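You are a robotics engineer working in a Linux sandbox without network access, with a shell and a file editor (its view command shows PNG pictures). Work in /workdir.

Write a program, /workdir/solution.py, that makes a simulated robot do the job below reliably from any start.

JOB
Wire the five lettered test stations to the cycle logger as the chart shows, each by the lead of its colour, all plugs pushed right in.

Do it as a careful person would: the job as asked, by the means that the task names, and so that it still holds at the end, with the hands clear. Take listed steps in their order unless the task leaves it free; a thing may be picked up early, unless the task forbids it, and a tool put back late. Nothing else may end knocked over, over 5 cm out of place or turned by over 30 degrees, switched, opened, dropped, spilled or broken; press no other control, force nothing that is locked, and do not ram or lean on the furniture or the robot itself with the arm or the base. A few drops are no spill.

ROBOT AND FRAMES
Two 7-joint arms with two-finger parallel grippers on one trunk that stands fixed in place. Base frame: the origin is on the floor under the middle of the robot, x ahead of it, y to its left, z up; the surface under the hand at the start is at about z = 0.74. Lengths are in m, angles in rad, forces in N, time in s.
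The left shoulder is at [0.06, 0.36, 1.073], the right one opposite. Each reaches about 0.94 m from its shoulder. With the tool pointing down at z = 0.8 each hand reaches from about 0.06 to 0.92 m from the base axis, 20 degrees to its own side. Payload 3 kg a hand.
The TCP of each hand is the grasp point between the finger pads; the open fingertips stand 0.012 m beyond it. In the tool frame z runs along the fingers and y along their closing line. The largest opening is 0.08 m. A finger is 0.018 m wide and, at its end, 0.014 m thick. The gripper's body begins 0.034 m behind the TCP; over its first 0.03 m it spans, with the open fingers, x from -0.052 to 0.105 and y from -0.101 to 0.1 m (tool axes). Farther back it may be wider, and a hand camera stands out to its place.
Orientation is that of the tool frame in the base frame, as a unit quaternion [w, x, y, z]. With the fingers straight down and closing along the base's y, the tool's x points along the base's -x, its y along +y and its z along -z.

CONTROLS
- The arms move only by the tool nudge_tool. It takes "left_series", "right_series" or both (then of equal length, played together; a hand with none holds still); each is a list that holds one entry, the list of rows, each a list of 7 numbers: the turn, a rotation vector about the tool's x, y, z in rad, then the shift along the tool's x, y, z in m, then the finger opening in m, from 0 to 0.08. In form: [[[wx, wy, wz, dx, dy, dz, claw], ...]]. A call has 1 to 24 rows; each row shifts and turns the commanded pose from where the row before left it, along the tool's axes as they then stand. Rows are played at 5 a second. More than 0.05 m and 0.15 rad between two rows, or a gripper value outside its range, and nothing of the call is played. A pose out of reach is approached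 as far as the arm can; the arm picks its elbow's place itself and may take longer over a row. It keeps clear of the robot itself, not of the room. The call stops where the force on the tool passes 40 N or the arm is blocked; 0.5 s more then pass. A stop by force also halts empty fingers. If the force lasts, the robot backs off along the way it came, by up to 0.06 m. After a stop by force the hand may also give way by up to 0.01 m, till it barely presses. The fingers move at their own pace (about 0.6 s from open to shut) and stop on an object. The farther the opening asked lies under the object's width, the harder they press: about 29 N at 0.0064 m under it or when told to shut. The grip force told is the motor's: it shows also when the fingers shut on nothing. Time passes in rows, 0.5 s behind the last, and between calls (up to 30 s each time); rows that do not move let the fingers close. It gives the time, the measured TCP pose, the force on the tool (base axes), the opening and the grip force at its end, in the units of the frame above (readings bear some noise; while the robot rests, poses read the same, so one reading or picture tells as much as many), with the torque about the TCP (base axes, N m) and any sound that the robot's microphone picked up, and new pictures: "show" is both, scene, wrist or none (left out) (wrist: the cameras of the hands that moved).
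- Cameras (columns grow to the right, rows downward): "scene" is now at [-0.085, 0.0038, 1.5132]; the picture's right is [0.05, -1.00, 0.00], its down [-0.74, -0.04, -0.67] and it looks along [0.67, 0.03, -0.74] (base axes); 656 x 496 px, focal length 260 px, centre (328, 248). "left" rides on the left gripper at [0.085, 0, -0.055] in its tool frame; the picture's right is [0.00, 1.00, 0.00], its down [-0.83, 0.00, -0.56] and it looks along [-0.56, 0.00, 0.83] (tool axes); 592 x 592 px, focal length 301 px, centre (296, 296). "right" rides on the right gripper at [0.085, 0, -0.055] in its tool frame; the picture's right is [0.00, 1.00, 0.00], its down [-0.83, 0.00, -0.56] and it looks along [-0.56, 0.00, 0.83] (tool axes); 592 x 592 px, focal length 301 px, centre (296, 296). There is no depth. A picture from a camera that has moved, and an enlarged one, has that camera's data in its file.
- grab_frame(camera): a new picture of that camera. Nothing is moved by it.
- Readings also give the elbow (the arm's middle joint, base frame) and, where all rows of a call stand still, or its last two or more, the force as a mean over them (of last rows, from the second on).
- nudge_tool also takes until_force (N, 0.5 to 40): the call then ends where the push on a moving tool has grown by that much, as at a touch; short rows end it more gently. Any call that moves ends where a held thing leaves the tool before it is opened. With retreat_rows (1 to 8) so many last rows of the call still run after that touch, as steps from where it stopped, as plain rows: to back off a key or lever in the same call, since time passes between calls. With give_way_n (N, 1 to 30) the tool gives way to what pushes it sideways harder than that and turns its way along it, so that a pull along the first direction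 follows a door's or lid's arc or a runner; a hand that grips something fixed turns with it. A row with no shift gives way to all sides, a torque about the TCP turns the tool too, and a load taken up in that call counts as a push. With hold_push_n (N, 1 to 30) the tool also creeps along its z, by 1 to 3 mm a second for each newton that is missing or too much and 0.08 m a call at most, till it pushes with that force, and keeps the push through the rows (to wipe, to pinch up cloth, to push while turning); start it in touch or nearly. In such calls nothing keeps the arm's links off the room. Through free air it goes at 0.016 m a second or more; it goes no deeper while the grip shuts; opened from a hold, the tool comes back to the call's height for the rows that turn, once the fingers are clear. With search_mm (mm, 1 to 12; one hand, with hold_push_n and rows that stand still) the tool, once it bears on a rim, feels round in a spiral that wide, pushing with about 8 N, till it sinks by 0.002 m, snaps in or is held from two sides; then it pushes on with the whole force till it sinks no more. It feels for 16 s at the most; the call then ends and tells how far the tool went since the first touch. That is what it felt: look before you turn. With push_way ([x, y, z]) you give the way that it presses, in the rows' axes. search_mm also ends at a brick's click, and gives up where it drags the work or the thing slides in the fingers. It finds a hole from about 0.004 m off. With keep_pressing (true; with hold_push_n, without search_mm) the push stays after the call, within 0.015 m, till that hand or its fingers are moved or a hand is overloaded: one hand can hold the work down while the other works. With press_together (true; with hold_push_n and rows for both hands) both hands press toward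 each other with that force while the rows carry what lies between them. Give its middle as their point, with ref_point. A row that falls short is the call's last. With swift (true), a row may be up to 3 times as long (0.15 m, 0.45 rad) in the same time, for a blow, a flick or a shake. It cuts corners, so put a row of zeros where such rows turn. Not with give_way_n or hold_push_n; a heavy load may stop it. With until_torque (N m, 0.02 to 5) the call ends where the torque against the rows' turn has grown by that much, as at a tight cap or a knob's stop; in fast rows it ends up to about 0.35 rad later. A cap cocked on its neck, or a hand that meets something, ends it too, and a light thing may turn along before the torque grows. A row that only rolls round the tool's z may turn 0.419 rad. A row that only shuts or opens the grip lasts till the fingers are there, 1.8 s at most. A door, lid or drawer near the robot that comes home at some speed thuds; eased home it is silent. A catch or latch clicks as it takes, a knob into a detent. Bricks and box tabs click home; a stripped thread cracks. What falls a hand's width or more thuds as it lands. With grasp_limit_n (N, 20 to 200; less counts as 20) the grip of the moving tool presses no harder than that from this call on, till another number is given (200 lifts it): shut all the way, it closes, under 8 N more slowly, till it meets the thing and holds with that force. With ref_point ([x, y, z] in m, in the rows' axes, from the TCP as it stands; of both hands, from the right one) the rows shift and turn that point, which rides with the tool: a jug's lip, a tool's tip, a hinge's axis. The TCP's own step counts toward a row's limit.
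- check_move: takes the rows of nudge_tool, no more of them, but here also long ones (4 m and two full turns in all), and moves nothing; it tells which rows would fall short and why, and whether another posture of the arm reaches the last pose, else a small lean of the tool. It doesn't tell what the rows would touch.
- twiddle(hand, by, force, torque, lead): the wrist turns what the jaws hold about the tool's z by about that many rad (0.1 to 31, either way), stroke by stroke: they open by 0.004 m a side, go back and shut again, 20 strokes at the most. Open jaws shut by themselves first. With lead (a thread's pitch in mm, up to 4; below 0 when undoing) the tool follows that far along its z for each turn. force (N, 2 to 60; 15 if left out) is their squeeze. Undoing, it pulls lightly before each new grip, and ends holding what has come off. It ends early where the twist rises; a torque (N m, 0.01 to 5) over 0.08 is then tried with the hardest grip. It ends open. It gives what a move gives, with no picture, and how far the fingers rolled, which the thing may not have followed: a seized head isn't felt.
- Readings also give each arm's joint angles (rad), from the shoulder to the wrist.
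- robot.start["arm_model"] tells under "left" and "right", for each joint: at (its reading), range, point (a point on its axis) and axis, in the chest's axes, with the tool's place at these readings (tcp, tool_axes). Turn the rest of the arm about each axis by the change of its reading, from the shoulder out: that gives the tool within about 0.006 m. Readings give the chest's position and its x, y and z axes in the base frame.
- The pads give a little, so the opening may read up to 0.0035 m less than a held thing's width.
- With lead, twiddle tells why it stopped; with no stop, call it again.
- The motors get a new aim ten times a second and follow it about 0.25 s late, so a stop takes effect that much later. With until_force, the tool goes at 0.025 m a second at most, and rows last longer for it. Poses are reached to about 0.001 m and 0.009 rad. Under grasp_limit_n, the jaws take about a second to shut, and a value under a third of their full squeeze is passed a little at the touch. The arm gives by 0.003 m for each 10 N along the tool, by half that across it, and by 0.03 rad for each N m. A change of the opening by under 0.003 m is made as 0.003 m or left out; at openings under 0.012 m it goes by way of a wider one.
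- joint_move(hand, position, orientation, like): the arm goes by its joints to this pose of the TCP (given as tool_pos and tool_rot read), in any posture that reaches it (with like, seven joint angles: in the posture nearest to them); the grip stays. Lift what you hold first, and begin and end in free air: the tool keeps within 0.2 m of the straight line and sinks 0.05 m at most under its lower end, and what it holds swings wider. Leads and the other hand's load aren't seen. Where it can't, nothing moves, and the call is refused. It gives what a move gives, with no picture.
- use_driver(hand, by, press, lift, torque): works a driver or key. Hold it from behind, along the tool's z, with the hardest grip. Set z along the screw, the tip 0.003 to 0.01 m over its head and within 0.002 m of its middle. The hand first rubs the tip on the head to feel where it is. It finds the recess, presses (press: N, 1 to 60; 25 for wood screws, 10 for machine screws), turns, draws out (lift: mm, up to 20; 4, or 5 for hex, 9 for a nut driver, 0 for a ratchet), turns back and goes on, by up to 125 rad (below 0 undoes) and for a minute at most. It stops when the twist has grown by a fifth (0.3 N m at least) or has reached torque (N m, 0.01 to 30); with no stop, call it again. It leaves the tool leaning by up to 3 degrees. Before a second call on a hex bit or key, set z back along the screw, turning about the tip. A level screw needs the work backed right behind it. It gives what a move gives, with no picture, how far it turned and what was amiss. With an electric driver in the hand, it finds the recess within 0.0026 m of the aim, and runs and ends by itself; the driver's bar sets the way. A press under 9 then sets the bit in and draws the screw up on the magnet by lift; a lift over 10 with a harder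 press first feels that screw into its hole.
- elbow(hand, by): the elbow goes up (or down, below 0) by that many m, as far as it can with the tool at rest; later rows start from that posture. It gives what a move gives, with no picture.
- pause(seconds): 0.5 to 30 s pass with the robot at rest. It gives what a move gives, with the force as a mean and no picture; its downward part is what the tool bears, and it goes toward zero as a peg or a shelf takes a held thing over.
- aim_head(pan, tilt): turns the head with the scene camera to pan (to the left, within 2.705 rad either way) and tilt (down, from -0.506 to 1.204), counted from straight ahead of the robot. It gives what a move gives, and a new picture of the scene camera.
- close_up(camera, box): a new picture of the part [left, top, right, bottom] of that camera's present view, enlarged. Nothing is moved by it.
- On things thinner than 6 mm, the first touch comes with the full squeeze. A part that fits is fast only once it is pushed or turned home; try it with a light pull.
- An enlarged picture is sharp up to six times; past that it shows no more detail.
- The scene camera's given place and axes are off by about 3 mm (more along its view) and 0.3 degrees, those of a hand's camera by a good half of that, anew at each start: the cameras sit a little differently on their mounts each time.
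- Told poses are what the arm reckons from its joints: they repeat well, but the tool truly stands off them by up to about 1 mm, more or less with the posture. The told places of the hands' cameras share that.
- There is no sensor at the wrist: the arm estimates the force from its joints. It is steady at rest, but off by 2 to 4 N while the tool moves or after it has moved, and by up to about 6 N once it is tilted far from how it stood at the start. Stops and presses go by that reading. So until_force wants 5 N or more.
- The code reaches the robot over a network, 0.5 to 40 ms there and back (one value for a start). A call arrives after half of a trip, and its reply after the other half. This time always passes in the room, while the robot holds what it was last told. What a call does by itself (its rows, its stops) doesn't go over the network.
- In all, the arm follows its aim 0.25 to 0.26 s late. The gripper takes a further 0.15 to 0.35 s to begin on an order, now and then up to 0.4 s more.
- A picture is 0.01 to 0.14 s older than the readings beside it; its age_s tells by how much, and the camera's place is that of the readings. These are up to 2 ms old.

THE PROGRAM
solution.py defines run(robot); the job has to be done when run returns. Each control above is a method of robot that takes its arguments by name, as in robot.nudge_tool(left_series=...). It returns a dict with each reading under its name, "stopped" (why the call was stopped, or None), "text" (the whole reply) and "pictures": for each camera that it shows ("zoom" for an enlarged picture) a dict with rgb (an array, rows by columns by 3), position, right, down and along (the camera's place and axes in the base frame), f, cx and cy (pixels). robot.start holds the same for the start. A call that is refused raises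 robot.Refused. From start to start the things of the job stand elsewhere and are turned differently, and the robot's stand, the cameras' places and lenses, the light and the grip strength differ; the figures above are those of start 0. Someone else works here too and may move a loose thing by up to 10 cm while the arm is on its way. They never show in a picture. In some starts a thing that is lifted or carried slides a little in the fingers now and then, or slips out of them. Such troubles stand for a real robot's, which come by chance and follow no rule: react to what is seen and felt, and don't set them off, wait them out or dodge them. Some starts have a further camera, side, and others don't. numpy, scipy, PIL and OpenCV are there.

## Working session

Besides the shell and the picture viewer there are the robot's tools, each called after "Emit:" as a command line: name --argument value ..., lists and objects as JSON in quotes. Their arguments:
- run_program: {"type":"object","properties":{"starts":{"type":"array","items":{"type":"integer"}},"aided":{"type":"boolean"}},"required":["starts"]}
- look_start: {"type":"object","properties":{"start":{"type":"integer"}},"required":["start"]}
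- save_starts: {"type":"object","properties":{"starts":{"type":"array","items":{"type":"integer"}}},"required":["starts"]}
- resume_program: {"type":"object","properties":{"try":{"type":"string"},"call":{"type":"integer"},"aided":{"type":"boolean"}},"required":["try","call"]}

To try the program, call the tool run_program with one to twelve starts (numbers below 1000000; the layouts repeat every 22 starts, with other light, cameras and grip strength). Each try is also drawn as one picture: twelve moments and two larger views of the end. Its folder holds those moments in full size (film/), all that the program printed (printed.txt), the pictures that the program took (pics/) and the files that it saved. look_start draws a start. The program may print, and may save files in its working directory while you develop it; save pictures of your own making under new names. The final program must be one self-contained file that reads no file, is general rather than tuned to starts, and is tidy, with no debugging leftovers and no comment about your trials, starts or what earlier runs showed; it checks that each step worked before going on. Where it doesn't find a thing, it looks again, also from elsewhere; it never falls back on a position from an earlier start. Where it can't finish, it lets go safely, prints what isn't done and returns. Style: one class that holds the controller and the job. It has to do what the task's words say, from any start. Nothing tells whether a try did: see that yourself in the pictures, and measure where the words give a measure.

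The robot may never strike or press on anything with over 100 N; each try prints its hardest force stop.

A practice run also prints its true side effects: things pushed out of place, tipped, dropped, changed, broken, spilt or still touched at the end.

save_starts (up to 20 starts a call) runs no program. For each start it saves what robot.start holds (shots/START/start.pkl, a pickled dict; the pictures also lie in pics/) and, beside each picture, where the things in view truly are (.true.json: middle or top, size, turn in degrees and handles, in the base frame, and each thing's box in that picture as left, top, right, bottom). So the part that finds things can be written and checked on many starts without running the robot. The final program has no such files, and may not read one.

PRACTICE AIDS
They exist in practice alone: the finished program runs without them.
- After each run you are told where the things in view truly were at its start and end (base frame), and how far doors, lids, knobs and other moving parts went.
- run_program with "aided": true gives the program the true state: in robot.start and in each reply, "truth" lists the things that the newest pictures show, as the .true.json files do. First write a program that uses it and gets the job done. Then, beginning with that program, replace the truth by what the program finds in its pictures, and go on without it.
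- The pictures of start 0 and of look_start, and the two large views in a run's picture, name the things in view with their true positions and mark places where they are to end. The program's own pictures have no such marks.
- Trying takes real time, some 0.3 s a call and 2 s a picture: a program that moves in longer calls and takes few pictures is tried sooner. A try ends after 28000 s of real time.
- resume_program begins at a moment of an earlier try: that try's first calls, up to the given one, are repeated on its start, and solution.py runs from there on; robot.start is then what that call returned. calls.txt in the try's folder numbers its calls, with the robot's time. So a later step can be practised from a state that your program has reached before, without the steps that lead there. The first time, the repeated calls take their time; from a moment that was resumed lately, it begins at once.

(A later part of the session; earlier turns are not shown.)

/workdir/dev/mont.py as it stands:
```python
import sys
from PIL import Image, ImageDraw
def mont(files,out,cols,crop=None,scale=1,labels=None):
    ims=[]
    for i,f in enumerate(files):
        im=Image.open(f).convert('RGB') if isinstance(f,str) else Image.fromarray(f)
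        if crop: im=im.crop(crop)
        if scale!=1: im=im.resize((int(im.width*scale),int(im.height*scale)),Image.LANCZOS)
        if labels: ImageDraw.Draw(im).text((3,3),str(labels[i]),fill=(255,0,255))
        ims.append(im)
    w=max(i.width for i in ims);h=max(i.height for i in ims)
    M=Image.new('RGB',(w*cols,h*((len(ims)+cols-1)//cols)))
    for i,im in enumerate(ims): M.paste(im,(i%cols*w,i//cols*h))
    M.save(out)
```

```bash
cd /workdir/dev; cat p2_plugs.py p2b_plan.py
```

```text
# ---------------------------------------------------------------- plugs

def prism():
    """The plug's body: ends of its edges, the two faces at each, face normals and distances."""
    angles = np.arange(8) * np.pi / 4
    rim = np.stack([np.zeros(8), np.cos(angles - np.pi / 8), np.sin(angles - np.pi / 8)], -1)
    rim *= PLUG_RADIUS / np.cos(np.pi / 8)
    rear, front = rim - [HALF_BODY, 0, 0], rim + [HALF_BODY, 0, 0]
    side = np.arange(8)
    starts = np.concatenate([rear, rear, front])
    ends = np.concatenate([front, np.roll(rear, -1, 0), np.roll(front, -1, 0)])
    faces = np.stack([np.tile(side, 3), np.concatenate([(side - 1) % 8, np.full(8, 8), np.full(8, 9)])], -1)
    normals = np.concatenate([np.stack([np.zeros(8), np.cos(angles), np.sin(angles)], -1), [[-1, 0, 0], [1, 0, 0]]])
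    return starts, ends, faces, normals, np.array([PLUG_RADIUS] * 8 + [HALF_BODY] * 2)


EDGE_STARTS, EDGE_ENDS, EDGE_FACES, FACE_NORMALS, FACE_DISTANCES = prism()


def plug_edges(picture, centres, axes, count):
    """For many poses of a plug: edge pixels, inward normals, lengths, faces in view at each edge."""
    to_base = axes.transpose(0, 2, 1)
    pixels, normal, length = edge_samples(picture, centres[:, None] + EDGE_STARTS @ to_base,
                                          centres[:, None] + EDGE_ENDS @ to_base, count)
    inward = project(picture, centres)[:, None, None] - pixels[:, :, :1]
    normal = normal * np.sign((normal * inward).sum(-1, keepdims=True))
    eye = ((picture["position"] - centres)[:, None] @ axes)[:, 0]
    return pixels, normal, length, (eye @ FACE_NORMALS.T > FACE_DISTANCES)[:, EDGE_FACES].sum(-1)


def outline_match(picture, match, centres, axes, reach):
    """How well the outlines of plugs at these poses fit a colour map, up to 1."""
    pixels, normal, length, faces = plug_edges(picture, centres, axes, 4)
    weight = length * (faces == 1)
    return (step_across(match, pixels, normal, reach).mean(-1) * weight).sum(1) / weight.sum(1)


def box_corners(low, high):
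    return np.array(list(itertools.product(*zip(low, high))))


def paint(mask, picture, corners):
    """Mark the pixels that the convex solid with these corners covers."""
    points = np.concatenate([corners, *(np.linspace(a, b, 9) for a, b in itertools.combinations(corners, 2))])
    points = points[(points - picture["position"]) @ picture["along"] > 0.01]
    if len(points) > 2:
        hull = cv2.convexHull(np.clip(project(picture, points), -3e4, 3e4).astype(np.int32))
        cv2.fillConvexPoly(mask, hull, 1.0)


def lead_maps(picture, hidden):
    """A map for each lead colour, blank where the bench is hidden. White has to outshine
    the bench round it and anything as long and level as the bench's edge."""
    rgb = smooth(picture, 0.6)
    value = (255 * rgb.max(-1)).astype(np.uint8)
    middle = at_height(picture, np.array(value.shape[::-1]) / 2, TABLE_Z)
    size = int(np.clip(0.05 * pixels_per_metre(picture, middle), 21, 180)) | 1
    edge = cv2.morphologyEx(cv2.medianBlur(value, 5), cv2.MORPH_OPEN, np.ones((size // 8, size * 5 // 4), np.uint8))
    ground = np.maximum(cv2.medianBlur(value, size), cv2.dilate(edge, disc(3)))
    level = np.maximum(ground, np.percentile(value, 35)) / 255 + 0.03
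    return {colour: colour_map(rgb, colour, level) * (1 - hidden) for colour in COLOURS}


def fit_lying_plug(picture, match, seed):
    """Pose of a plug that lies near the seed, with how surely it is one."""
    def poses(trials):
        centres = np.column_stack([trials[:, :2], np.full(len(trials), seed[2])])
        return centres, Rotation.from_euler("z", trials[:, 2]).as_matrix()

    def score(trials, reach):
        return outline_match(picture, match, *poses(trials), reach)

    scale = pixels_per_metre(picture, seed)
    coarse = np.array([(*(seed + shift * heading(yaw))[:2], yaw) for yaw in np.arange(18) * np.pi / 18
                       for shift in (-0.01, -0.005, 0, 0.005, 0.01)])
    guess = coarse[score(coarse, 0.005 * scale).argmax()]
    best, _ = maximise(score, guess, (0.003, 0.003, 0.15), (0.004 * scale, 0.0006 * scale + 1), 9, 120)
    quality = score(best[None], 0.0015 * scale + 1)[0]
    centre = np.array([*best[:2], seed[2]])
    brightness = smooth(picture, 0.5).max(-1)
    body = np.median(sample(brightness, project(picture, centre + EDGE_STARTS / 3)))
    cues = []
    for yaw in (best[2], best[2] + np.pi):
        back, across = -heading(yaw), heading(yaw + np.pi / 2)
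        boot = grid(centre + 0.002 * UP, back, across, np.linspace(0.019, 0.025, 4), [-0.001, 0.001])
        cord = grid(centre, back, across, np.linspace(0.033, 0.043, 6), np.linspace(-0.007, 0.007, 9))
        dark = 1 - ramp(np.median(sample(brightness, project(picture, boot))) / (body + 0.01), 0.2, 0.65)
        cues.append((dark, sample(match, project(picture, cord)).max(1).mean()))
    flip = int(sum(cues[1]) > sum(cues[0]))
    return {"centre": centre, "yaw": wrap(best[2] + flip * np.pi), "quality": quality,
            "boot": cues[flip][0], "cord": cues[flip][1]}


def find_plugs(picture, maps, colours):
    """The plugs of these colours that lie on the bench, the surest first."""
    origin, step = np.array([0.38, -0.75, TABLE_Z + PLUG_RADIUS]), 0.001
    points = grid(origin, np.array([step, 0, 0]), np.array([0, step, 0]), np.arange(600), np.arange(1500))
    pixels = project(picture, points)
    pixels[np.linalg.norm(points - picture["position"], axis=-1) > 3 * (picture["position"][2] - TABLE_Z)] = -9
    top_views = {colour: (sample(maps[colour], pixels) > 0.5).astype(np.uint8) for colour in COLOURS}
    plugs = []
    for colour in colours:
        others = cv2.dilate(sum(view for name, view in top_views.items() if name != colour), disc(3)) > 0
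        mended = top_views[colour] | cv2.morphologyEx(top_views[colour], cv2.MORPH_CLOSE, disc(11)) & others
        for part in sorted(blobs(cv2.morphologyEx(mended, cv2.MORPH_OPEN, disc(9)), 90), key=len, reverse=True)[:14]:
            if len(part) < 2600:
                seed = origin + step * np.array([*part.mean(0)[::-1], 0])
                plugs.append({**fit_lying_plug(picture, maps[colour], seed), "colour": colour})
    return distinct([plug for plug in plugs if plug["quality"] > 0.45 and plug["boot"] + plug["cord"] > 0.7])


def distinct(plugs):
    """The surest of each group of sightings that are one plug, the surest first."""
    kept = []
    for plug in sorted(plugs, key=lambda p: -p["quality"] - 0.3 * (p["boot"] + p["cord"])):
        if all(np.linalg.norm(plug["centre"] - other["centre"]) > 0.012 for other in kept):
            kept.append(plug)
    return kept


def trace_cord(picture, match, start, yaw, length):
    """Follow a cord from a point of it along the yaw: its points, 5 mm apart, and its yaw at each."""
    ridge = cv2.GaussianBlur(match, (0, 0), 0.001 * pixels_per_metre(picture, start))
    bends, reach = np.linspace(-0.6, 0.6, 25), np.linspace(0.004, 0.018, 15)[:, None]
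    point, line = np.array([*start[:2], TABLE_Z + CORD_RADIUS]), []
    for _ in range(int(length / 0.005)):
        rays = point + heading(yaw + bends)[:, None] * reach
        score = sample(ridge, project(picture, rays)).mean(1) * (1 - 0.5 * bends ** 2)
        if score.max() < 0.15:
            break
        yaw += bends[score.argmax()]
        point = point + 0.005 * heading(yaw)
        line.append((point, yaw))
    return line


def cover(sights, colours, centre, yaw, half_length, half_width, spared=0.0):
    """Square millimetres that leads of these colours take up of a patch of the bench, a middle
    stripe of the spared half width left out. Each sight is a picture with its colour maps."""
    across = np.arange(-half_width, half_width + 1e-6, 0.001)
    points = grid(np.array([*centre[:2], TABLE_Z + 0.004]), heading(yaw), heading(yaw + np.pi / 2),
                  np.arange(-half_length, half_length + 1e-6, 0.002), across[np.abs(across) >= spared])
    seen = [sample(maps[colour], project(picture, points)) for picture, maps in sights for colour in colours]
    return 2.0 * (np.max(seen, 0) > 0.5).sum()


def fit_held_plug(picture, colour, centre, axes):
    """Pose of the plug in the fingers, from a guess; with the share of its edges that were seen."""
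    rgb = smooth(picture, 0.9)
    shade = np.log(rgb + 0.06)
    light, match = shade.max(-1), colour_map(rgb, colour, 0.12)
    arc = np.linspace(-1.9, 1.9, 9)
    collar = np.stack([np.full(9, -HALF_BODY), BOOT_RADIUS * np.sin(arc), BOOT_RADIUS * np.cos(arc)], -1)
    spread = np.array([0.003, 0.0004, 0.0015, 0.2, 0.06, 0.015])

    def poses(trials):
        """Shift, then roll, pitch and yaw; also the frames without their roll."""
        upright = axes @ Rotation.from_euler("YZ", trials[:, 4:]).as_matrix()
        return centre + trials[:, :3] @ axes.T, upright @ Rotation.from_euler("X", trials[:, 3]).as_matrix(), upright

    def cues(trials, reach):
        centres, frames, upright = poses(trials)
        pixels, normal, length, faces = plug_edges(picture, centres, frames, 5)
        weight = np.sqrt(length) * (faces > 0)
        weight[:, :8] *= 0.4
        edges = np.tanh(np.abs(step_across(shade, pixels, normal, reach).mean(2)).max(-1) / 0.25)
        rim = centres[:, None] + collar @ upright.transpose(0, 2, 1)
        pixels, normal, _ = edge_samples(picture, rim[:, 1:], rim[:, :-1], 2)
        boot = np.tanh(np.abs(step_across(light, pixels, normal, reach + 2).mean((1, 2))))
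        return edges, weight / weight.sum(1, keepdims=True), boot

    def score(trials, reach):
        edges, weight, boot = cues(trials, reach)
        outline = outline_match(picture, match, *poses(trials)[:2], reach)
        return (edges * weight).sum(1) + 0.5 * boot + 0.4 * outline - 0.001 * ((trials / spread) ** 2).sum(1)

    scale = pixels_per_metre(picture, centre)
    rough, _ = maximise(score, np.zeros(6), spread * [1.5, 1, 1.5, 1, 1.5, 1], (0.003 * scale, 0.0007 * scale), 8, 900)
    fits = [maximise(score, np.array([*rough[:3], roll, *rough[4:]]), spread * [0.6, 0.5, 0.4, 0.4, 0.6, 1],
                     (0.0007 * scale, 2.0), 16, 300) for roll in (0.0, 0.26, -0.26)]
    best = max(fits, key=lambda fit: fit[1])[0][None]
    edges, weight, boot = cues(best, 2.0)
    centres, frames, upright = poses(best)
    return centres[0], upright[0], float(((edges > 0.15) * weight).sum() * ramp(boot[0], 0.1, 0.3))


# ---------------------------------------------------------------- order of work
# A place is the (x, y, yaw) of a plug seen from above, in the rig's axes; a lead is a pair of places.

CORD_LINKS = 18
BENDING = np.linalg.inv(2 * np.eye(CORD_LINKS) - np.eye(CORD_LINKS, k=1) - np.eye(CORD_LINKS, k=-1))


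@functools.lru_cache(maxsize=50000)
def lead_line(lead):
    """The line from pin to pin, as complex numbers, of a lead whose cord bends as little as it can."""
    left, right = sorted(lead, key=lambda place: -place[1])
    start, end = (complex(x, y) - (HALF_BODY + BOOT_LENGTH) * np.exp(1j * yaw) for x, y, yaw in (left, right))
    link = max(CORD_LENGTH, 1.1 * abs(end - start)) / CORD_LINKS
    angles = even = np.linspace(left[2] + np.pi, right[2] + 2 * np.pi, CORD_LINKS + 2)[1:-1]
    for _ in range(12):
        slope = link * np.array([-np.sin(angles), np.cos(angles)])
        miss = end - start - link * np.exp(1j * angles).sum()
        pull = np.linalg.solve(slope @ BENDING @ slope.T + 1e-9 * np.eye(2),
                               [miss.real, miss.imag] + slope @ (angles - even))
        angles = angles + np.clip(0.7 * (even + BENDING @ slope.T @ pull - angles), -0.4, 0.4)
    body = np.linspace(0.0, 2 * HALF_BODY + BOOT_LENGTH + PIN_LENGTH, 5)
    return np.concatenate([start + body[::-1] * np.exp(1j * left[2]), start + link * np.cumsum(np.exp(1j * angles)),
                           end + body[1:] * np.exp(1j * right[2])])


@functools.lru_cache(maxsize=200000)
def crowding(place, lead):
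    """How much a lead is in the way of the fingers at a place, 0 to 1."""
    line = lead_line(lead)
    if place in lead:
        line = line[12:] if place[1] == max(lead[0][1], lead[1][1]) else line[:-12]
    return float(ramp(-np.abs(line - complex(*place[:2])).min(), -0.048, -0.022) ** 2)


@functools.lru_cache(maxsize=200000)
def encloses(lead, place):
    """Whether a place lies inside the bow that a lead makes with the rig."""
    line = lead_line(lead)
    line = np.concatenate([[line[0] + 1], line, [line[-1] + 1]]) - complex(*place[:2])
    return int(abs(np.angle(line * np.roll(line, 1).conj()).sum()) > np.pi)


def plan_cost(moves, leads, seats):
    """The trouble to be expected from moves (colour, end, place), made one after the other.
    The unit is the trouble of laying one plug aside."""
    leads, passes, curls, cost = dict(leads), {}, [], 0.0
    filled = [place for lead in leads.values() for place in lead if place in seats]
    for colour, end, goal in moves:
        start, mate = leads[colour][end], leads[colour][1 - end]
        cost += 0.3 * math.dist(start[:2], goal[:2]) + 5 * sum(crowding(start, lead) for lead in leads.values())
        cost += sum(seat[0] - start[0] < 0.042 and abs(seat[1] - start[1]) < 0.12 for seat in filled)
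        cost += sum(3 * (low < start[1] < high) + (low < goal[1] < high) for low, high in curls)
        # A plug that is taken past its mate throws a curl into the cord; one taken far off drags the mate.
        curled = (start[1] > mate[1]) != (goal[1] > mate[1])
        span = math.dist(goal[:2], mate[:2])
        if goal in seats and mate in seats:
            cost += 1.2 * curled
            if curled:
                curls.append((min(goal[1], mate[1]) - 0.02, max(goal[1], mate[1]) + 0.02))
        else:
            cost += 8 * curled + 60 * max(span - 0.27, 0) + (mate not in seats) * 120 * max(span - 0.12, 0) ** 2
        leads[colour] = (goal, mate) if end == 0 else (mate, goal)
        if goal in seats:
            filled.append(goal)
        else:
            cost += 1 + 5 * sum(crowding(goal, lead) for lead in leads.values())
        for other, lead in leads.items():
            if other != colour:
                over = (encloses(lead, goal) - encloses(lead, start)) * (1 - 2 * end)
                passes[colour, other] = passes.get((colour, other), 0) + over
    # Two leads that have each been taken over the other are hooked together.
    return cost + 2.5 * sum(bool(count and passes.get(pair[::-1])) for pair, count in passes.items())


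def plan_moves(leads, seats, reluctance, earlier):
    """The order of moves, with plugs first laid aside where that helps, that keeps finished cords
    off the loose plugs and the leads out of one another. seats gives each colour's two places in
    the rig, reluctance an extra cost for laying aside a plug of that colour, earlier an old plan."""
    chance = random.Random(0)
    all_seats = {seat for pair in seats.values() for seat in pair}

    def cost_of(moves):
        return plan_cost(moves, leads, all_seats) + sum(reluctance[move[0]] for move in moves if move[2] not in all_seats)

    def vary(moves):
        """Change when one plug is plugged in, and whether, when and where it is laid aside before."""
        colour, end, _ = chance.choice(moves)
        *aside, seat = [move[2] for move in moves if move[:2] == (colour, end)]
        times = [k for k, move in enumerate(moves) if move[:2] == (colour, end)]
        change = chance.random()
        if change < 0.3:
            y = leads[colour][end][1] + chance.uniform(-0.18, 0.18)
            aside = [(seat[0] - chance.choice((0.065, 0.095)), round(y, 2), 0.0)]
            times = times if len(times) == 2 and change < 0.15 else [chance.uniform(-1, times[-1]), times[-1]]
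        elif change < 0.45:
            aside, times = [], times[-1:]
        else:
            times[chance.randrange(len(times))] = chance.uniform(-1, len(moves))
        timed = [(k, move) for k, move in enumerate(moves) if move[:2] != (colour, end)]
        timed += [(time, (colour, end, place)) for time, place in zip(sorted(times), [*aside, seat])]
        return [move for _, move in sorted(timed)]

    def anneal(moves, first_heat):
        best = now = (cost_of(moves), moves)
        for heat in np.geomspace(first_heat, 0.03, 40 * len(moves) ** 2):
            trial = vary(now[1] if chance.random() < 0.6 else vary(now[1]))
            cost = cost_of(trial)
            if cost < now[0] + heat * chance.expovariate(1):
                now = (cost, trial)
                best = min(best, now)
        return best

    choices = []
    for colour, lead in leads.items():
        loose = [end for end in (0, 1) if lead[end] not in all_seats]
        free = [seat for seat in seats[colour] if seat not in lead]
        to_one_side = len(free) == 2 and (lead[1][1] > free[0][1] - 0.02 or lead[0][1] < free[1][1] + 0.02)
        choices.append([[(colour, end, seat) for end, seat in zip(loose, order)]
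                        for order in [free, free[::-1]][:1 + to_one_side]])
    starts = [sum(choice, []) for choice in itertools.product(*choices)]
    plans = [anneal(moves, 1.0) for moves in starts * max(8 // len(starts), 2)]
    earlier = [move for move in earlier if move[0] in leads and leads[move[0]][move[1]] not in all_seats]
    if any(set(moves) == {move for move in earlier if move[2] in all_seats} for moves in starts):
        plans.append((cost_of(earlier), earlier))
    return min(anneal(moves, 0.4) for _, moves in sorted(plans)[:3])
```

```bash
cd /workdir/dev; sed -n 1,330p p3_job.py
```

```text
# ---------------------------------------------------------------- hand shape

def finger_boxes(gap):
    """Boxes (low, high) round the fingers, in the tool frame."""
    half = gap / 2
    one = [((-0.0095, half, -0.007), (0.0095, half + 0.015, 0.012)),
           ((-0.012, half + 0.006, -0.036), (0.012, half + 0.028, -0.007))]
    return one + [((a[0], -b[1], a[2]), (b[0], -a[1], b[2])) for a, b in one]


BODY_BOXES = [((-0.018, -0.101, -0.06), (0.018, 0.101, -0.036)),
              ((-0.03, -0.101, -0.125), (0.03, 0.101, -0.06)),
              ((-0.051, -0.021, -0.09), (-0.029, 0.021, -0.043)),
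              ((0.074, -0.016, -0.087), (0.109, 0.016, -0.046)),
              ((-0.044, -0.044, -0.22), (0.044, 0.044, -0.10))]


def box_points(boxes):
    """Points that fill the boxes about a centimetre apart."""
    return np.concatenate([np.stack(np.meshgrid(*(np.linspace(a, b, 2 + int((b - a) / 0.012))
                                                  for a, b in zip(low, high))), -1).reshape(-1, 3)
                           for low, high in boxes])


BODY_POINTS = box_points(BODY_BOXES)


def bench_level(axes):
    """Height of the TCP at which the fingertips, so turned, touch the bench."""
    return TABLE_Z - 0.012 * axes[2, 2] + 0.009 * abs(axes[2, 0])


def tool_yaw(axes):
    return np.arctan2(-axes[1, 0], -axes[0, 0])


def in_reach(hand, tcp, axes):
    """Whether an arm gets to this pose in its usual posture."""
    x, y, _ = tcp - 0.2 * axes[:, 2] - SHOULDER[hand]
    return np.hypot(x, y) < 0.78 and -2.2 < SIDE[hand] * (tool_yaw(axes) - np.arctan2(y, x)) < 1.8


# A way to take hold of a lead. behind is how far behind the middle of the plug the fingers are,
# yaw the way in which the lead runs toward the plug once they have shut on it.
Grasp = collections.namedtuple("Grasp", "cost tcp axes opening behind yaw")


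# ---------------------------------------------------------------- the robot and its job

class Wiring:
    """Drives the two arms and does the wiring job."""

    def __init__(self, robot):
        self.robot = robot
        self.state = robot.start
        self.aim = {hand: self.pose(hand) for hand in HANDS}
        self.opening = dict.fromkeys(HANDS, 0.0)
        self.views = dict(robot.start["pictures"])
        self.mount = {}
        for hand in HANDS:
            tcp, axes = self.pose(hand)
            self.mount[hand] = ((self.views[hand]["position"] - tcp) @ axes, camera_axes(self.views[hand]) @ axes)
        self.lens_offset = {camera: np.zeros(3) for camera in (*HANDS, "scene")}
        self.home_posture = {}
        self.sockets = None     # the ten sockets from left to right
        self.yaw = 0.0          # the way in which plugs go in
        self.wanted = {}        # socket number -> lead colour
        self.plugged = {}       # socket number -> its measured middle, once it has its plug
        self.sights = []        # the head camera's newest pictures of the bench, with their colour maps
        self.plan = []
        self.laid_aside = collections.Counter()
        self.failures = collections.Counter()

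    # ------------------------------------------------------------ motion

    def pose(self, hand):
        w, x, y, z = self.state[f"{hand}_tool_rot"]
        return np.array(self.state[f"{hand}_tool_pos"]), Rotation.from_quat([x, y, z, w]).as_matrix()

    def force(self, hand):
        return np.array(self.state[f"{hand}_wrist_force"])

    def gap(self, hand):
        return self.state[f"{hand}_finger_gap"]

    def play(self, hand, rows, **options):
        """Play rows of (turn, shift) with the present opening; True if nothing stopped them."""
        rows = [[*map(float, row), self.opening[hand]] for row in rows]
        self.state = self.robot.nudge_tool(**{f"{hand}_series": [rows]}, **options)
        if self.state["stopped"]:
            self.aim[hand] = self.pose(hand)
        return not self.state["stopped"]

    def move(self, hand, position, axes=None, step=0.035, settle=0, **options):
        """Go straight to a pose; True if nothing stopped the hand."""
        start, start_axes = self.aim[hand]
        axes = start_axes if axes is None else axes
        shift, spin = position - start, Rotation.from_matrix(start_axes.T @ axes).as_rotvec()
        count = int(max(np.linalg.norm(shift) / step, np.linalg.norm(spin) / 0.12)) + 1
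        frames = start_axes @ Rotation.from_rotvec(np.outer(np.arange(count) / count, spin)).as_matrix()
        rows = [[*spin / count, *shift @ frame / count] for frame in frames] + [np.zeros(6)] * settle
        self.aim[hand] = (np.array(position), axes)
        return all(self.play(hand, rows[k:k + 24], **options) for k in range(0, len(rows), 24))

    def shift(self, hand, by, **options):
        return self.move(hand, self.aim[hand][0] + by, **options)

    def glide(self, hand, position, axes=None):
        """Go slowly to a pose and stop if anything holds the hand back; True if it got there."""
        return self.move(hand, position, axes, step=0.02, until_force=SNAG_FORCE)

    def fly(self, hand, position, axes):
        """Take the empty hand to a pose in free air, turning it by way of straight ahead."""
        start, start_axes = self.aim[hand]
        if abs(tool_yaw(axes) - tool_yaw(start_axes)) > 2.5:
            self.move(hand, (start + position) / 2, tool_frame(0, 0), step=0.045)
        self.move(hand, position, axes, step=0.045, settle=1)
        self.note("fly", np.array(self.pose(hand)[0]) - position, hand)
        self.aim[hand] = self.pose(hand)

    def above(self, hand, z):
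        return np.array([*self.aim[hand][0][:2], z])

    def lower(self, hand, z):
        """Feel down to a height just over the bench; True if the hand got there."""
        if self.move(hand, self.above(hand, z + 0.006), step=0.01, until_force=8):
            self.move(hand, self.above(hand, z), step=0.0006, until_force=6)
        return self.pose(hand)[0][2] < z + 0.003

    def grip(self, hand, opening):
        self.opening[hand] = opening
        self.play(hand, [np.zeros(6)])

    def let_go(self, hand):
        """Open the fingers and take the hand up out of the leads, round a cord that catches it."""
        self.grip(hand, max(JAW_OPEN, self.gap(hand)))
        for left in (0.0, 0.04, -0.08, 0.04):
            if self.aim[hand][0][2] > CARRY_Z - 0.002 or self.glide(hand, self.above(hand, CARRY_Z)):
                break
            self.glide(hand, self.above(hand, max(self.aim[hand][0][2] - 0.025, TABLE_Z + 0.04)))
            self.glide(hand, self.aim[hand][0] + turn(self.yaw) @ [-0.03, left, 0])
        self.move(hand, self.above(hand, max(CLEAR_Z, self.aim[hand][0][2])))

    def go_home(self, hand):
        """Take a raised, empty hand aside, out of the head camera's view of the bench."""
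        for _ in range(3):
            if np.linalg.norm(self.pose(hand)[0] - HOME[hand]) > 0.003:
                self.fly(hand, HOME[hand], tool_frame(0, 0))
        posture = self.state[f"{hand}_joint angles"]
        usual = self.home_posture.setdefault(hand, posture)
        if np.abs(np.subtract(posture, usual)).max() > 0.5:
            self.note("posture", posture, usual)
            try:
                self.state = self.robot.joint_move(hand=hand, position=HOME[hand].tolist(),
                                                   orientation=[0.0, 0.0, 1.0, 0.0], like=list(usual))
            except self.robot.Refused:
                return
            self.aim[hand] = self.pose(hand)

    # ------------------------------------------------------------ cameras

    def view(self, camera):
        """Where a camera stands now and what lens it has, without a new picture."""
        if camera == "scene":
            return self.views[camera]
        (tcp, axes), (place, turned) = self.pose(camera), self.mount[camera]
        right, down, along = turned @ axes.T
        return {**self.views[camera], "position": tcp + axes @ place, "right": right, "down": down, "along": along}

    def look(self, camera, points):
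        """A new picture, enlarged round the points, with the camera's true place.
        That of a hand camera also gives the tool's pose."""
        view = self.view(camera)
        size = np.array(view["rgb"].shape[1::-1])
        pixels = np.clip(project(view, points), 0, size)
        half = size / 2 * np.clip((np.ptp(pixels, axis=0) / size).max(), 1 / 6, 1)
        middle = np.clip((pixels.min(0) + pixels.max(0)) / 2, half, size - half)
        box = [int(v) for v in (*middle - half, *middle + half)]
        picture = dict(self.robot.close_up(camera=camera, box=box)["pictures"]["zoom"])
        for key in ("position", "right", "down", "along"):
            picture[key] = np.array(picture[key], float)
        axes = np.eye(3)
        if camera != "scene":
            place, turned = self.mount[camera]
            axes = Rotation.from_matrix(camera_axes(picture).T @ turned).as_matrix()
            picture["tool"] = (picture["position"] - axes @ place, axes)
        picture["position"] += axes @ self.lens_offset[camera]
        return picture

    def look_down(self, hand, point, width=0.1):
        """A picture of the bench round a point, from nearly straight above."""
        axes = tool_frame(self.yaw, -0.12)
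        eye = np.array([*point[:2], TABLE_Z + 0.26]) - 0.06 * heading(self.yaw)
        tcp = eye - axes @ self.mount[hand][0]
        for _ in range(10):
            tcp -= 0.015 * heading(self.yaw) * (not in_reach(hand, tcp, axes))
        self.fly(hand, tcp, axes)
        return self.look(hand, point + box_corners((-0.14, -width, 0), (0.06, width, 0)))

    def aim_head(self, pan, tilt):
        self.state = self.robot.aim_head(pan=pan, tilt=tilt)
        self.views["scene"] = self.state["pictures"]["scene"]

    def calibrate(self, hand):
        """Find where the hand's camera truly sits, by the shut pads."""
        self.grip(hand, 0.0)
        for attempt in range(3):
            self.move(hand, HOME[hand], tool_frame(0.4 * attempt, 0), settle=2)
            tcp, axes = self.pose(hand)
            picture = self.look(hand, tcp + box_corners((0.009, -0.019, -0.012), (0.009, 0.019, 0.016)) @ axes.T)
            offset, quality = fit_camera_offset(picture, *picture["tool"])
            if quality > 0.3:
                self.lens_offset[hand] = offset
                break
        self.opening[hand] = JAW_OPEN
        self.move(hand, HOME[hand], tool_frame(0, 0))

    # ------------------------------------------------------------ the rig and the chart

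    def rig_point(self, socket, ahead=0.0, left=0.0, up=0.0):
        return self.sockets[socket] + turn(self.yaw) @ [ahead, left, up]

    def depth(self, point):
        """How far a point lies in front of the rig."""
        return (self.sockets.mean(0) - point) @ heading(self.yaw)

    def rig_boxes(self):
        """Boxes (low, high) round the rig and then round each of its plugs, in the rig's axes."""
        row = self.sockets @ turn(self.yaw)
        face, left, right = row[:, 0].mean(), row[0, 1] + 0.034, row[-1, 1] - 0.034
        boxes = [((face, right, TABLE_Z), (face + BOX_DEPTH, left, TABLE_Z + BOX_HEIGHT)),
                 ((face + KNOB_SETBACK, right, TABLE_Z), (face + BOX_DEPTH, left, TABLE_Z + KNOB_HEIGHT))]
        reach = np.array([2 * HALF_BODY + BOOT_LENGTH, PLUG_RADIUS, PLUG_RADIUS])
        return np.array(boxes + [(row[k] - reach, row[k] + reach * [0, 1, 1]) for k in self.plugged])

    def clearance(self, tcp, axes, gap):
        """How far the hand stays from the rig and its plugs on its way down to this pose."""
        points = (tcp + np.concatenate([BODY_POINTS, box_points(finger_boxes(gap))]) @ axes.T) @ turn(self.yaw)
        low, high = self.rig_boxes().transpose(1, 0, 2)[:, :, None]
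        return np.maximum(low * [1, 1, 0] - points, points - high).max(-1).min()

    def find_rig(self):
        """Find the sockets. Gives the sign over each and whether it is a station's, or None."""
        halves = [self.look("scene", box_corners((0.65, 0.05 - 0.05 * side, TABLE_Z), (0.9, 0.05 + 0.52 * side, TABLE_Z)))
                  for side in (1, -1)]
        self.sockets = find_socket_row(halves)
        if self.sockets is None:
            return None
        across = self.sockets[0] - self.sockets[-1]
        self.yaw = np.arctan2(-across[0], across[1])
        labels = []
        for half in np.split(self.sockets, 2):
            picture = self.look("scene", np.concatenate([half + [0, 0.03, 0.05], half - [0, 0.03, 0.02]]))
            labels += [read_label(picture, socket, self.yaw) for socket in half]
        return labels

    def find_chart(self):
        """The chart's rows, or None."""
        for reach in (0.4, 0.8):
            wide = self.look("scene", box_corners((1.0, -reach, TABLE_Z), (1.0, reach, TABLE_Z + 0.3))
                             + [0, self.sockets[:, 1].mean(), 0])
            bars = find_chart_bars(wide)
            if bars:
                ends = np.concatenate(list(bars.values()))
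                margin = np.ptp(ends[:, 0]) * np.array([0.35, 0.4])
                rays = sight_lines(wide, [ends.min(0) - margin, ends.max(0) + margin])
                return read_chart(self.look("scene", wide["position"] + rays))
        return None

    def read_job(self):
        """Read from the chart and the labels which lead each socket takes."""
        for pan, tilt in HEAD_POSES:
            self.aim_head(pan, tilt)
            labels = self.find_rig()
            rows = labels and self.find_chart()
            if not rows:
                continue
            wanted = {}
            for on_station, column in ((True, 0), (False, 2)):
                numbers = [k for k, (_, is_station) in enumerate(labels) if is_station == on_station]
                pairs = pair_signs([labels[k][0] for k in numbers], [row[column] for row in rows])
                if pairs is not None:
                    wanted.update({k: rows[row][1] for k, row in zip(numbers, pairs)})
            if len(wanted) == 10:
                self.wanted = wanted
                return True
        return False

    # ------------------------------------------------------------ finding plugs

    def sight(self, picture, boxes=None):
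        """The picture with its colour maps, blank where the rig or a hand stands before the bench."""
        mask = np.zeros(picture["rgb"].shape[:2], np.float32)
        for low, high in self.rig_boxes()[:boxes]:
            paint(mask, picture, box_corners(low - 0.002, high) @ turn(self.yaw).T)
        for hand in HANDS:
            tcp, axes = self.pose(hand)
            own = np.linalg.norm(picture["position"] - tcp) < 0.15
            for box in finger_boxes(self.gap(hand)) + BODY_BOXES[:1 if own else None]:
                paint(mask, picture, tcp + box_corners(*box) @ axes.T)
        return picture, lead_maps(picture, mask)

    def open_sockets(self, colour):
        return [k for k in sorted(self.wanted) if self.wanted[k] == colour and k not in self.plugged]

    def nearest_hand(self, *points):
        return min(HANDS, key=lambda hand: max(np.linalg.norm(point - SHOULDER[hand]) for point in points))

    def survey(self):
        """The loose plugs that the head camera sees on the bench, by colour and from left to right."""
        middle = self.sockets.mean(0)
        self.sights = [self.sight(self.look("scene", box_corners((middle[0] - 0.27, middle[1] - 0.04 * side, TABLE_Z),
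                                                                 (middle[0] + 0.08, 0.62 * side, TABLE_Z))))
                       for side in (1, -1)]
        colours = [colour for colour in COLOURS if self.open_sockets(colour)]
        seen = distinct([plug for sight in self.sights for plug in find_plugs(*sight, colours)])
        return {colour: [plug for plug in seen if plug["colour"] == colour][:len(self.open_sockets(colour))]
                for colour in colours}

    def sight_plug(self, hand, plug):
        """Look at a plug from above. Gives it as it lies now, or None, and the sight."""
        for _ in range(3):
            sight = self.sight(self.look_down(hand, plug["centre"]))
            seen = find_plugs(*sight, [plug["colour"]])
            if not seen:
                break
            found = min(seen, key=lambda other: np.linalg.norm(other["centre"] - plug["centre"]))
            moved, plug = np.linalg.norm(found["centre"] - plug["centre"]), found
```

```bash
cd /workdir/dev; sed -n 330,610p p3_job.py; cat p9_dev.py; cat build.sh lg.sh tops.py
```

```text
            moved, plug = np.linalg.norm(found["centre"] - plug["centre"]), found
            if moved < 0.025:
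                return plug, sight
        return None, sight

    # ------------------------------------------------------------ taking hold

    def grasps(self, hand, colour, sights, point, yaw, behind, tilts, flips=(0,)):
        """The ways to put the fingers round a lead at a point where it runs along the yaw."""
        radius = PLUG_RADIUS if behind < HALF_BODY + BOOT_LENGTH else CORD_RADIUS
        others = [other for other in COLOURS if other != colour]
        for slant in np.radians([0, 15, -15, 30, -30, 42, -42]):
            opening = JAW_OPEN + 3 * radius * abs(np.tan(slant))
            half = opening / 2 + 0.0155
            under, near, own = sights and (
                cover(sights, others, point + 0.003 * heading(yaw + slant), yaw + slant, 0.011, half),
                cover(sights, others, point + 0.003 * heading(yaw + slant), yaw + slant, 0.016, half + 0.005),
                cover(sights, [colour], point, yaw + slant, 0.009, half, opening / 2 + 0.001)) or (0, 0, 0)
            for tilt, flip in itertools.product(tilts, flips):
                axes = tool_frame(yaw + slant + flip, tilt)
                tcp = np.array([*point[:2], bench_level(axes)])
                room = in_reach(hand, tcp, axes) and self.clearance(tcp, axes, opening)
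                if room > 0.002:
                    cost = (abs(slant) + 2 * abs(tilt - tilts[0]) + 60 * max(0.012 - room, 0)
                            + 3 * min((under + own) / 25, 1) + 0.01 * near)
                    yield Grasp(cost, tcp, axes, opening, behind, wrap(yaw + slant))

    def plug_grasp(self, hand, plug, sights):
        """The best grasp on a plug's body from which it can be plugged in, or None."""
        found = [grasp._replace(cost=grasp.cost + 60 * abs(behind - 0.005)) for behind in (0.003, 0.005, 0.008, 0.011)
                 for grasp in self.grasps(hand, plug["colour"], sights, plug["centre"] - behind * heading(plug["yaw"]),
                                          plug["yaw"], behind, (TILT, TILT + 0.1))]
        return min(found, key=lambda grasp: grasp.cost, default=None)

    def tow_grasp(self, hand, plug, sight, least):
        """The best grasp on a plug or its cord, at least so far behind its middle, or None."""
        back = -heading(plug["yaw"])
        spots = [(plug["centre"] + behind * back, plug["yaw"], behind) for behind in (0.005, 0.014)]
        line = trace_cord(sight[0], sight[1][plug["colour"]], plug["centre"] + 0.025 * back, plug["yaw"] + np.pi, 0.17)
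        spots += [(line[k][0], line[k - 1][1] + np.pi, 0.03 + 0.005 * k) for k in range(3, len(line) - 1, 2)]
        found = [grasp._replace(cost=grasp.cost + 14 * behind + 2 * (behind < least) + 0.5 * abs(tool_yaw(grasp.axes)))
                 for point, yaw, behind in spots if self.depth(point) < 0.26
                 for grasp in self.grasps(hand, plug["colour"], [sight], point, yaw, behind, (0.0, TILT), (0, np.pi))]
        self.note("trace", sight, line)
        return min(found, key=lambda grasp: grasp.cost, default=None)

    def take(self, hand, grasp):
        """Go down from above and shut the fingers; True if they then hold what they should."""
        self.opening[hand] = grasp.opening
        self.fly(hand, np.array([*grasp.tcp[:2], CLEAR_Z]), grasp.axes)
        self.move(hand, np.array([*grasp.tcp[:2], CARRY_Z - 0.02]), grasp.axes, until_force=SNAG_FORCE)
        on_plug = grasp.behind < HALF_BODY + BOOT_LENGTH
        down = self.lower(hand, grasp.tcp[2] + (0.001 if on_plug else -0.0015))
        self.note("down", self.pose(hand)[0] - grasp.tcp, self.force(hand), self.state[hand + "_joint angles"])
        if self.pose(hand)[0][2] > grasp.tcp[2] + 0.0035:
            return False
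        if self.state["stopped"] or not on_plug:
            self.aim[hand] = self.pose(hand)
            self.shift(hand, 0.0008 * UP)
        self.grip(hand, 0.0)
        self.note("grip", self.gap(hand), self.state[hand + "_finger_force"], self.pose(hand)[0] - grasp.tcp, self.force(hand))
        return self.holds_plug(hand) if on_plug else 0.0008 < self.gap(hand) < 0.011

    def holds_plug(self, hand):
        return 0.0115 < self.gap(hand) < 0.0145

    # ------------------------------------------------------------ moving plugs about the bench

    def place_cost(self, hand, colour, centre, yaw):
        """How bad a place on the bench is for taking a plug from it later."""
        others = [other for other in COLOURS if other != colour]
        room = self.clearance(np.array([*centre[:2], TABLE_Z + 0.015]), tool_frame(yaw, TILT), JAW_OPEN)
        return (0.01 * cover(self.sights, others, centre, yaw, 0.015, 0.03)
                + 0.005 * cover(self.sights, others, centre, yaw, 0.03, 0.042)
                + 80 * max(0.03 - room, 0) + 60 * max(self.depth(centre) - 0.2, 0) + abs(wrap(yaw - self.yaw)))

    def tow(self, hand, plug, sight):
        """Draw a plug that can't be taken as it lies to a free place, by its body or its cord."""
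        grasp = self.tow_grasp(hand, plug, sight, 0.03 * (self.failures[plug["colour"]] // 2))
        self.note("grasp", sight, plug, grasp)
        if grasp is None:
            return False
        options = []
        for way, length in itertools.product(self.yaw + np.radians(np.arange(-90, 91, 15)), (0.04, 0.06, 0.08, 0.11)):
            swing = wrap(way - grasp.yaw)
            tcp, axes = grasp.tcp - length * heading(way) + 0.005 * UP, turn(swing) @ grasp.axes
            path = [(grasp.tcp + share * (tcp - grasp.tcp), turn(share * swing) @ grasp.axes) for share in (0.3, 0.6, 1)]
            if all(in_reach(hand, *pose) and self.clearance(*pose, grasp.opening) > 0.002 for pose in path):
                cost = self.place_cost(hand, plug["colour"], tcp + grasp.behind * heading(way), way)
                options.append((cost + 0.5 * abs(swing) + 3 * length, tcp, axes))
        if not options or not self.take(hand, grasp):
            return False
        _, tcp, axes = min(options, key=lambda option: option[0])
        self.note("tow", _, tcp - grasp.tcp, np.degrees(tool_yaw(axes)))
        self.shift(hand, 0.004 * UP)
        return self.glide(hand, tcp, axes)

    def carry(self, hand, tcp, axes):
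        """Bring the held plug over the other leads to a pose; True if it got there in the fingers."""
        start, start_axes = self.aim[hand]
        back = start - 0.025 * heading(tool_yaw(start_axes)) + 0.008 * UP
        if self.clearance(back, start_axes, self.gap(hand)) > 0.002:
            self.glide(hand, back)
        return (self.holds_plug(hand) and self.glide(hand, self.above(hand, CARRY_Z))
                and self.glide(hand, np.array([*tcp[:2], CARRY_Z]), axes)
                and self.glide(hand, tcp) and self.holds_plug(hand))

    def set_down(self, hand, colour):
        """Lay a plug that is still in the fingers on a free place near by."""
        if not self.holds_plug(hand):
            return
        tcp, axes = self.aim[hand]
        places = [tcp + turn(self.yaw) @ [ahead, left, 0] for ahead in np.arange(-0.09, 0.031, 0.03)
                  for left in np.arange(-0.06, 0.061, 0.02)]
        place = min(places, key=lambda point: self.place_cost(hand, colour, point, tool_yaw(axes))
                    + 8 * np.linalg.norm(point - tcp))
        self.glide(hand, place)
        self.lower(hand, bench_level(axes) + 0.002)

    # ------------------------------------------------------------ plugging in

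    def tool_for(self, held, tip):
        """Tool pose that puts the held plug's tip at this point, in line with the sockets."""
        centre, frame = held
        pitch = np.arctan2(frame[2, 0], -frame[0, 0])
        axes = tool_frame(self.yaw, np.clip(pitch, TILT - 0.04, TILT + 0.2))
        return tip - axes @ (centre + frame[:, 0] * (HALF_BODY + PIN_LENGTH)), axes

    def tip(self, hand, held):
        (tcp, axes), (centre, frame) = self.pose(hand), held
        return tcp + axes @ (centre + frame[:, 0] * (HALF_BODY + PIN_LENGTH))

    def line_up(self, hand, held, socket):
        """Before the socket, measure the held plug and the ring. Gives both, or None."""
        ring = self.sockets[socket].copy()
        for _ in range(4):
            self.move(hand, *self.tool_for(held, ring - 0.024 * heading(self.yaw) - 0.003 * UP), step=0.01, settle=2)
            tcp, axes = self.pose(hand)
            corners = box_corners((-0.028, -0.014, -0.012), (0.016, 0.014, 0.014))
            picture = self.look(hand, [*tcp + (held[0] + corners @ held[1].T) @ axes.T, ring + 0.018 * UP])
            tcp, axes = picture["tool"]
            centre, frame, plug_seen = fit_held_plug(picture, self.wanted[socket], tcp + axes @ held[0], axes @ held[1])
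            mask = np.zeros(picture["rgb"].shape[:2], np.float32)
            paint(mask, picture, centre + 1.05 * np.concatenate([EDGE_STARTS, EDGE_ENDS]) @ frame.T)
            for box in finger_boxes(self.gap(hand)):
                paint(mask, picture, tcp + box_corners(*box) @ axes.T)
            found, ring_seen = fit_ring(picture, ring, self.yaw, (0.004, 0.004, 0.003), mask)
            self.note("line", picture, mask, centre, frame, plug_seen, found, ring_seen)
            if plug_seen > 0.7:
                held = ((centre - tcp) @ axes, axes.T @ frame)
            if ring_seen > 0.6:
                ring = found
            target = self.tool_for(held, ring - 0.024 * heading(self.yaw) - 0.003 * UP)[0]
            if plug_seen > 0.7 and ring_seen > 0.6 and np.linalg.norm(target - tcp) < 0.004:
                correction = 0.6 * (ring - self.sockets[socket])
                self.sockets += correction
                self.lens_offset["scene"] += correction
                return held, ring
        return None

    def insert(self, hand, held, ring):
        """Find the hole and push the plug home. True if it snapped in and went all the way."""
        ahead = heading(self.yaw)
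        self.aim[hand] = self.pose(hand)
        self.move(hand, *self.tool_for(held, ring - 0.004 * ahead), step=0.005, settle=2)
        rest = self.force(hand)
        self.note("before", (self.tip(hand, held) - ring) * 1000)
        self.shift(hand, 0.011 * ahead, step=0.001, settle=1, until_force=9)
        self.note("touch", (self.tip(hand, held) - ring) * 1000, self.force(hand) - rest)
        snapped = "snap" in self.state["text"]
        if (self.tip(hand, held) - ring) @ ahead < 0.003:
            self.play(hand, [np.zeros(6)] * 4, hold_push_n=8, search_mm=4,
                      push_way=list(map(float, ahead @ self.pose(hand)[1])))
            self.aim[hand] = self.pose(hand)
            self.note("search", (self.tip(hand, held) - ring) * 1000, self.force(hand) - rest)
            snapped |= "snap" in self.state["text"]
            if (self.tip(hand, held) - ring) @ ahead < 0.003:
                return False
        for _ in range(14):
            before = self.pose(hand)[0]
            self.shift(hand, 0.002 * ahead, settle=2)
            snapped |= "snap" in self.state["text"]
            push, advance = (rest - self.force(hand)) @ ahead, (self.pose(hand)[0] - before) @ ahead
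            depth = (self.tip(hand, held) - ring) @ ahead
            self.note("push", round(depth * 1000, 1), round(push, 1), snapped)
            if push > 31 or depth > PIN_LENGTH + 0.005 or (snapped and push > 15 and advance < 0.0006):
                break
        self.move(hand, self.pose(hand)[0])
        return snapped

    def plug_in(self, hand, held, socket):
        """Bring the held plug into its socket; True if it went home."""
        if not self.carry(hand, *self.tool_for(held, self.rig_point(socket, -0.03))):
            return False
        for _ in range(3):
            lined = self.holds_plug(hand) and self.line_up(hand, held, socket)
            if not lined:
                break
            held, ring = lined
            if self.insert(hand, held, ring):
                self.plugged[socket] = ring
                return True
            self.shift(hand, -(0.024 - self.depth(self.tip(hand, held))) * heading(self.yaw), step=0.003)
        return False

    # ------------------------------------------------------------ the job

    def next_move(self, plugs):
        """The plug to take next, and a socket's number or a point on the bench for it; or None."""
        axes, origin = turn(self.yaw), self.sockets[0]
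        seat = {k: (-HALF_BODY, round(float((point - origin) @ axes[:, 1]), 3), 0.0) for k, point in enumerate(self.sockets)}
        seats = {colour: [seat[k] for k in seat if self.wanted[k] == colour] for colour in COLOURS}
        leads, lying = {}, {}
        for colour in COLOURS:
            places = [seat[k] for k in self.plugged if self.wanted[k] == colour]
            for plug in plugs.get(colour, []):
                places.append((*((plug["centre"] - origin) @ axes)[:2].tolist(), float(wrap(plug["yaw"] - self.yaw))))
                lying[places[-1]] = plug
            if len(places) == 2:
                leads[colour] = tuple(sorted(places, key=lambda place: -place[1]))
        if not any(place in lying for lead in leads.values() for place in lead):
            return None
        reluctance = {colour: 0.5 * self.laid_aside[colour] ** 2 for colour in COLOURS}
        cost, ((colour, end, goal), *self.plan) = plan_moves(leads, seats, reluctance, self.plan)
        self.note("plan", cost, [(colour, end, goal), *self.plan], seat)
        sockets = [k for k in seat if seat[k] == goal]
        return lying[leads[colour][end]], sockets[0] if sockets else origin + axes @ [*goal[:2], 0]

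    def work_on(self, hand, plug, goal):
        """Take one plug to its goal, or else draw it to where it can be taken; True if that worked."""
        colour = plug["colour"]
        found, sight = self.sight_plug(hand, plug)
        grasp = found and goal is not None and self.plug_grasp(hand, found, [sight])
        if not grasp or grasp.cost > 3 or self.failures[colour] % 3 == 2:
            self.note("blocked", grasp and grasp.cost)
            return self.tow(hand, found or plug, sight)
        self.note("grasp", sight, found, grasp)
        if not self.take(hand, grasp):
            return False
        tcp, axes = self.pose(hand)
        held = ((found["centre"] - tcp) @ axes * [1, 0, 1], axes.T @ turn(tool_yaw(axes)))
        if isinstance(goal, int):
            done = self.plug_in(hand, held, goal)
        else:
            self.laid_aside[colour] += 1
            axes = turn(self.yaw - tool_yaw(axes)) @ axes
            point = np.array([*(goal - axes @ held[0])[:2], TABLE_Z + 0.06])
            done = self.carry(hand, point, axes) and self.lower(hand, bench_level(axes) + 0.002)
        if not done:
            self.set_down(hand, colour)
        return done

    def do_job(self):
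        for hand in HANDS:
            self.go_home(hand)
            self.calibrate(hand)
        if not self.read_job():
            print("Not done: the sockets and the chart could not be read.")
            return
        self.note("job", self.wanted, self.sockets[4], self.yaw, self.lens_offset)
        for _ in range(30):
            if len(self.plugged) == 10:
                break
            plugs = self.survey()
            self.note("survey", sum(plugs.values(), []))
            stuck = [plug for plug in sum(plugs.values(), []) if not any(self.plug_grasp(hand, plug, []) for hand in HANDS)]
            choice = (stuck[0], None) if stuck else self.next_move(plugs)
            if choice is None:
                break
            plug, goal = choice
            hand = self.nearest_hand(plug["centre"], *([self.sockets[goal]] if isinstance(goal, int) else []))
            done = self.work_on(hand, plug, goal)
            self.failures[plug["colour"]] = 0 if done else self.failures[plug["colour"]] + 1
            self.note("result", hand, plug["colour"], goal, done)
            self.let_go(hand)
            self.go_home(hand)
        self.note("survey", sum(self.survey().values(), []))


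def run(robot):
    Wiring(robot).do_job()


# ---- development only
import time as _time
np.set_printoptions(precision=4, suppress=True, linewidth=220)
_log = open("log.txt", "w")
_calls = [0]
_truth = []


def _w(*a):
    print(f"[{_calls[0]}]", *a, file=_log, flush=True)


class _Spy:
    def __init__(self, robot):
        self._r = robot
        self.start = robot.start
        self.Refused = robot.Refused

    def __getattr__(self, name):
        f = getattr(self._r, name)

        def g(**kw):
            _calls[0] += 1
            r = f(**kw)
            if r.get("truth"):
                _truth[:] = r["truth"]
            if name not in ("close_up", "grab_frame"):
                extra = [l for l in r["text"].split("\n") if l and not l.startswith(("left", "right", "chest", "head", "clock", "truth", "picture")) and "stops so far" not in l and l != "heard: snap"]
                if r.get("stopped") or extra:
                    _w("  ..", name, r.get("stopped"), str([e for e in extra if str(r.get("stopped")) not in e])[:200], [(h, r[h + "_tool_pos"], r[h + "_wrist_force"]) for h in HANDS if h + "_series" in kw])
            return r
        return g


def _p(p):
    return f"{p['colour']}({p['centre'][0]:.3f},{p['centre'][1]:.3f},{np.degrees(p['yaw']):.0f}|{p['quality']:.2f},{p['boot']:.1f},{p['cord']:.1f})"


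def _note(self, tag, *a):
    if tag == "line":
        c, mask, ce, ax, ps, r, rs = a
        tcp, R = c["tool"]
        _w(tag, "rel", np.round((ce - tcp) * 1000, 1), "rot", np.round(np.degrees(Rotation.from_matrix(ax).as_rotvec()), 1), round(ps, 2), "ring", r, round(rs, 2))
        im = c["rgb"].copy()
        for s, e in zip(EDGE_STARTS, EDGE_ENDS):
            p = project(c, ce + np.array([s, e]) @ ax.T)
            cv2.line(im, tuple((p[0] * 16).astype(int)), tuple((p[1] * 16).astype(int)), (0, 255, 255), 1, cv2.LINE_AA, 4)
        an = np.linspace(0, 6.3, 40)
        for rad in RING_RADII:
            for p in project(c, r + rad * np.stack([0 * an, np.cos(an), np.sin(an)], -1)):
                cv2.circle(im, tuple(np.round(p).astype(int)), 1, (255, 0, 255), -1)
        cv2.imwrite(f"line_{_calls[0]:03d}.jpg", im[..., ::-1])
    elif tag == "survey":
        _w(tag, " ".join(_p(p) for p in a[0]))
        pts = grid(np.array([self.sockets[0][0] + .08, .58, 0.745]), np.array([-.0016, 0, 0]), np.array([0, -.0016, 0]), np.arange(236), np.arange(670))
        u, v = [sample(c["rgb"], project(c, pts)) for c, _ in self.sights]
        im = np.where((u.sum(-1) > 0)[..., None] & ((pts[..., 1:2] > self.sockets[4][1]) | (v.sum(-1) == 0)[..., None]), u, v).copy()
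        for p in a[0]:
            q = [((pts[0, 0] - x)[1::-1] / .0016).astype(int) for x in (p["centre"], p["centre"] + .03 * heading(p["yaw"]))]
            cv2.line(im, tuple(q[0]), tuple(q[1]), (255, 0, 255), 1)
        cv2.imwrite(f"top_{_calls[0]:03d}.jpg", im[..., ::-1])
    elif tag == "plan":
        N = {v: "AB12345CDE"[k] for k, v in a[2].items()}
        _w(tag, round(a[0], 2), " ".join(f"{c[0]}{'LR'[e]}>{N.get(g) or '(%.2f)' % (g[1] + .225)}" for c, e, g in a[1]))
    elif tag == "trace":
        a[0][0]["trace"] = a[1]
    elif tag == "grasp":
        (c, maps), plug, g = a
        im = c["rgb"].copy()
        for p, _ in c.get("trace", []):
            cv2.circle(im, tuple(project(c, p).astype(int)), 2, (0, 0, 0), -1)
        q = project(c, np.array([plug["centre"], plug["centre"] + .03 * heading(plug["yaw"])])).astype(int)
        cv2.line(im, tuple(q[0]), tuple(q[1]), (255, 0, 255), 2)
        if g:
            for b in finger_boxes(g.opening)[::2]:
                k = box_corners((b[0][0], b[0][1], .012), (b[1][0], b[1][1], .012))
                cv2.polylines(im, [cv2.convexHull(project(c, g.tcp + k @ g.axes.T).astype(np.int32))], True, (0, 255, 255), 2)
        cv2.imwrite(f"grasp_{_calls[0]:03d}.jpg", im[..., ::-1])
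        _w(tag, _p(plug), g and f"cost {g.cost:.2f} behind {g.behind:.3f} yaw {np.degrees(tool_yaw(g.axes)):.0f} tilt {np.degrees(np.arccos(-g.axes[2, 2])):.0f}")
    elif tag == "fly":
        if np.linalg.norm(a[0]) > 0.003:
            _w(tag, *a)
    else:
        _w(tag, *a)
    if tag == "result":
        print(f"{a[1][0]}{'AB12345CDE'[a[2]] if isinstance(a[2], int) else 't' if a[2] is None else 'p'}{'' if a[3] else '!'}", end=" ")


Wiring.note = _note
_run = run


def run(robot):
    t0 = _time.time()
    _run(_Spy(robot))
    print("real", round(_time.time() - t0), "cpu", round(_time.process_time()))
cd /workdir/dev; cat p0_head.py p1_vision.py p2_plugs.py p2b_plan.py p3_job.py p9_dev.py > ../solution.py; python -m py_compile ../solution.py && rm -rf ../__pycache__
# lg.sh run from to [width]
awk -v a=$2 -v b=$3 '{n=substr($1,2)+0; if(n>=a&&n<=b)print}' ../runs/$1/log.txt | grep -v -E '\] (push|survey)' | sed 's/the force on the tool changed by as much as was asked/FORCE/; s/nudge_tool //' | cut -c1-${4:-200}
# tops.py cols scale run:call,call,...   (the survey at or before each call; 'a-b' all between)
import sys,glob
from mont import mont
fs=[]
for a in sys.argv[3:]:
    run,ids=a.split(':');T=sorted(glob.glob(f'/workdir/runs/{run}/top_*.jpg'),key=lambda f:int(f.split('_')[-1][:-4]));N=[int(f.split('_')[-1][:-4]) for f in T]
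    for i in ids.split(','):
        if '-' in i: lo,hi=map(int,i.split('-'));fs+=[f for f,n in zip(T,N) if lo<=n<=hi]
        else: fs.append([f for f,n in zip(T,N) if n<=int(i)][-1])
mont(fs,'/workdir/dev/m1.png',int(sys.argv[1]),scale=float(sys.argv[2]),labels=[f[14:-4] for f in fs])
```

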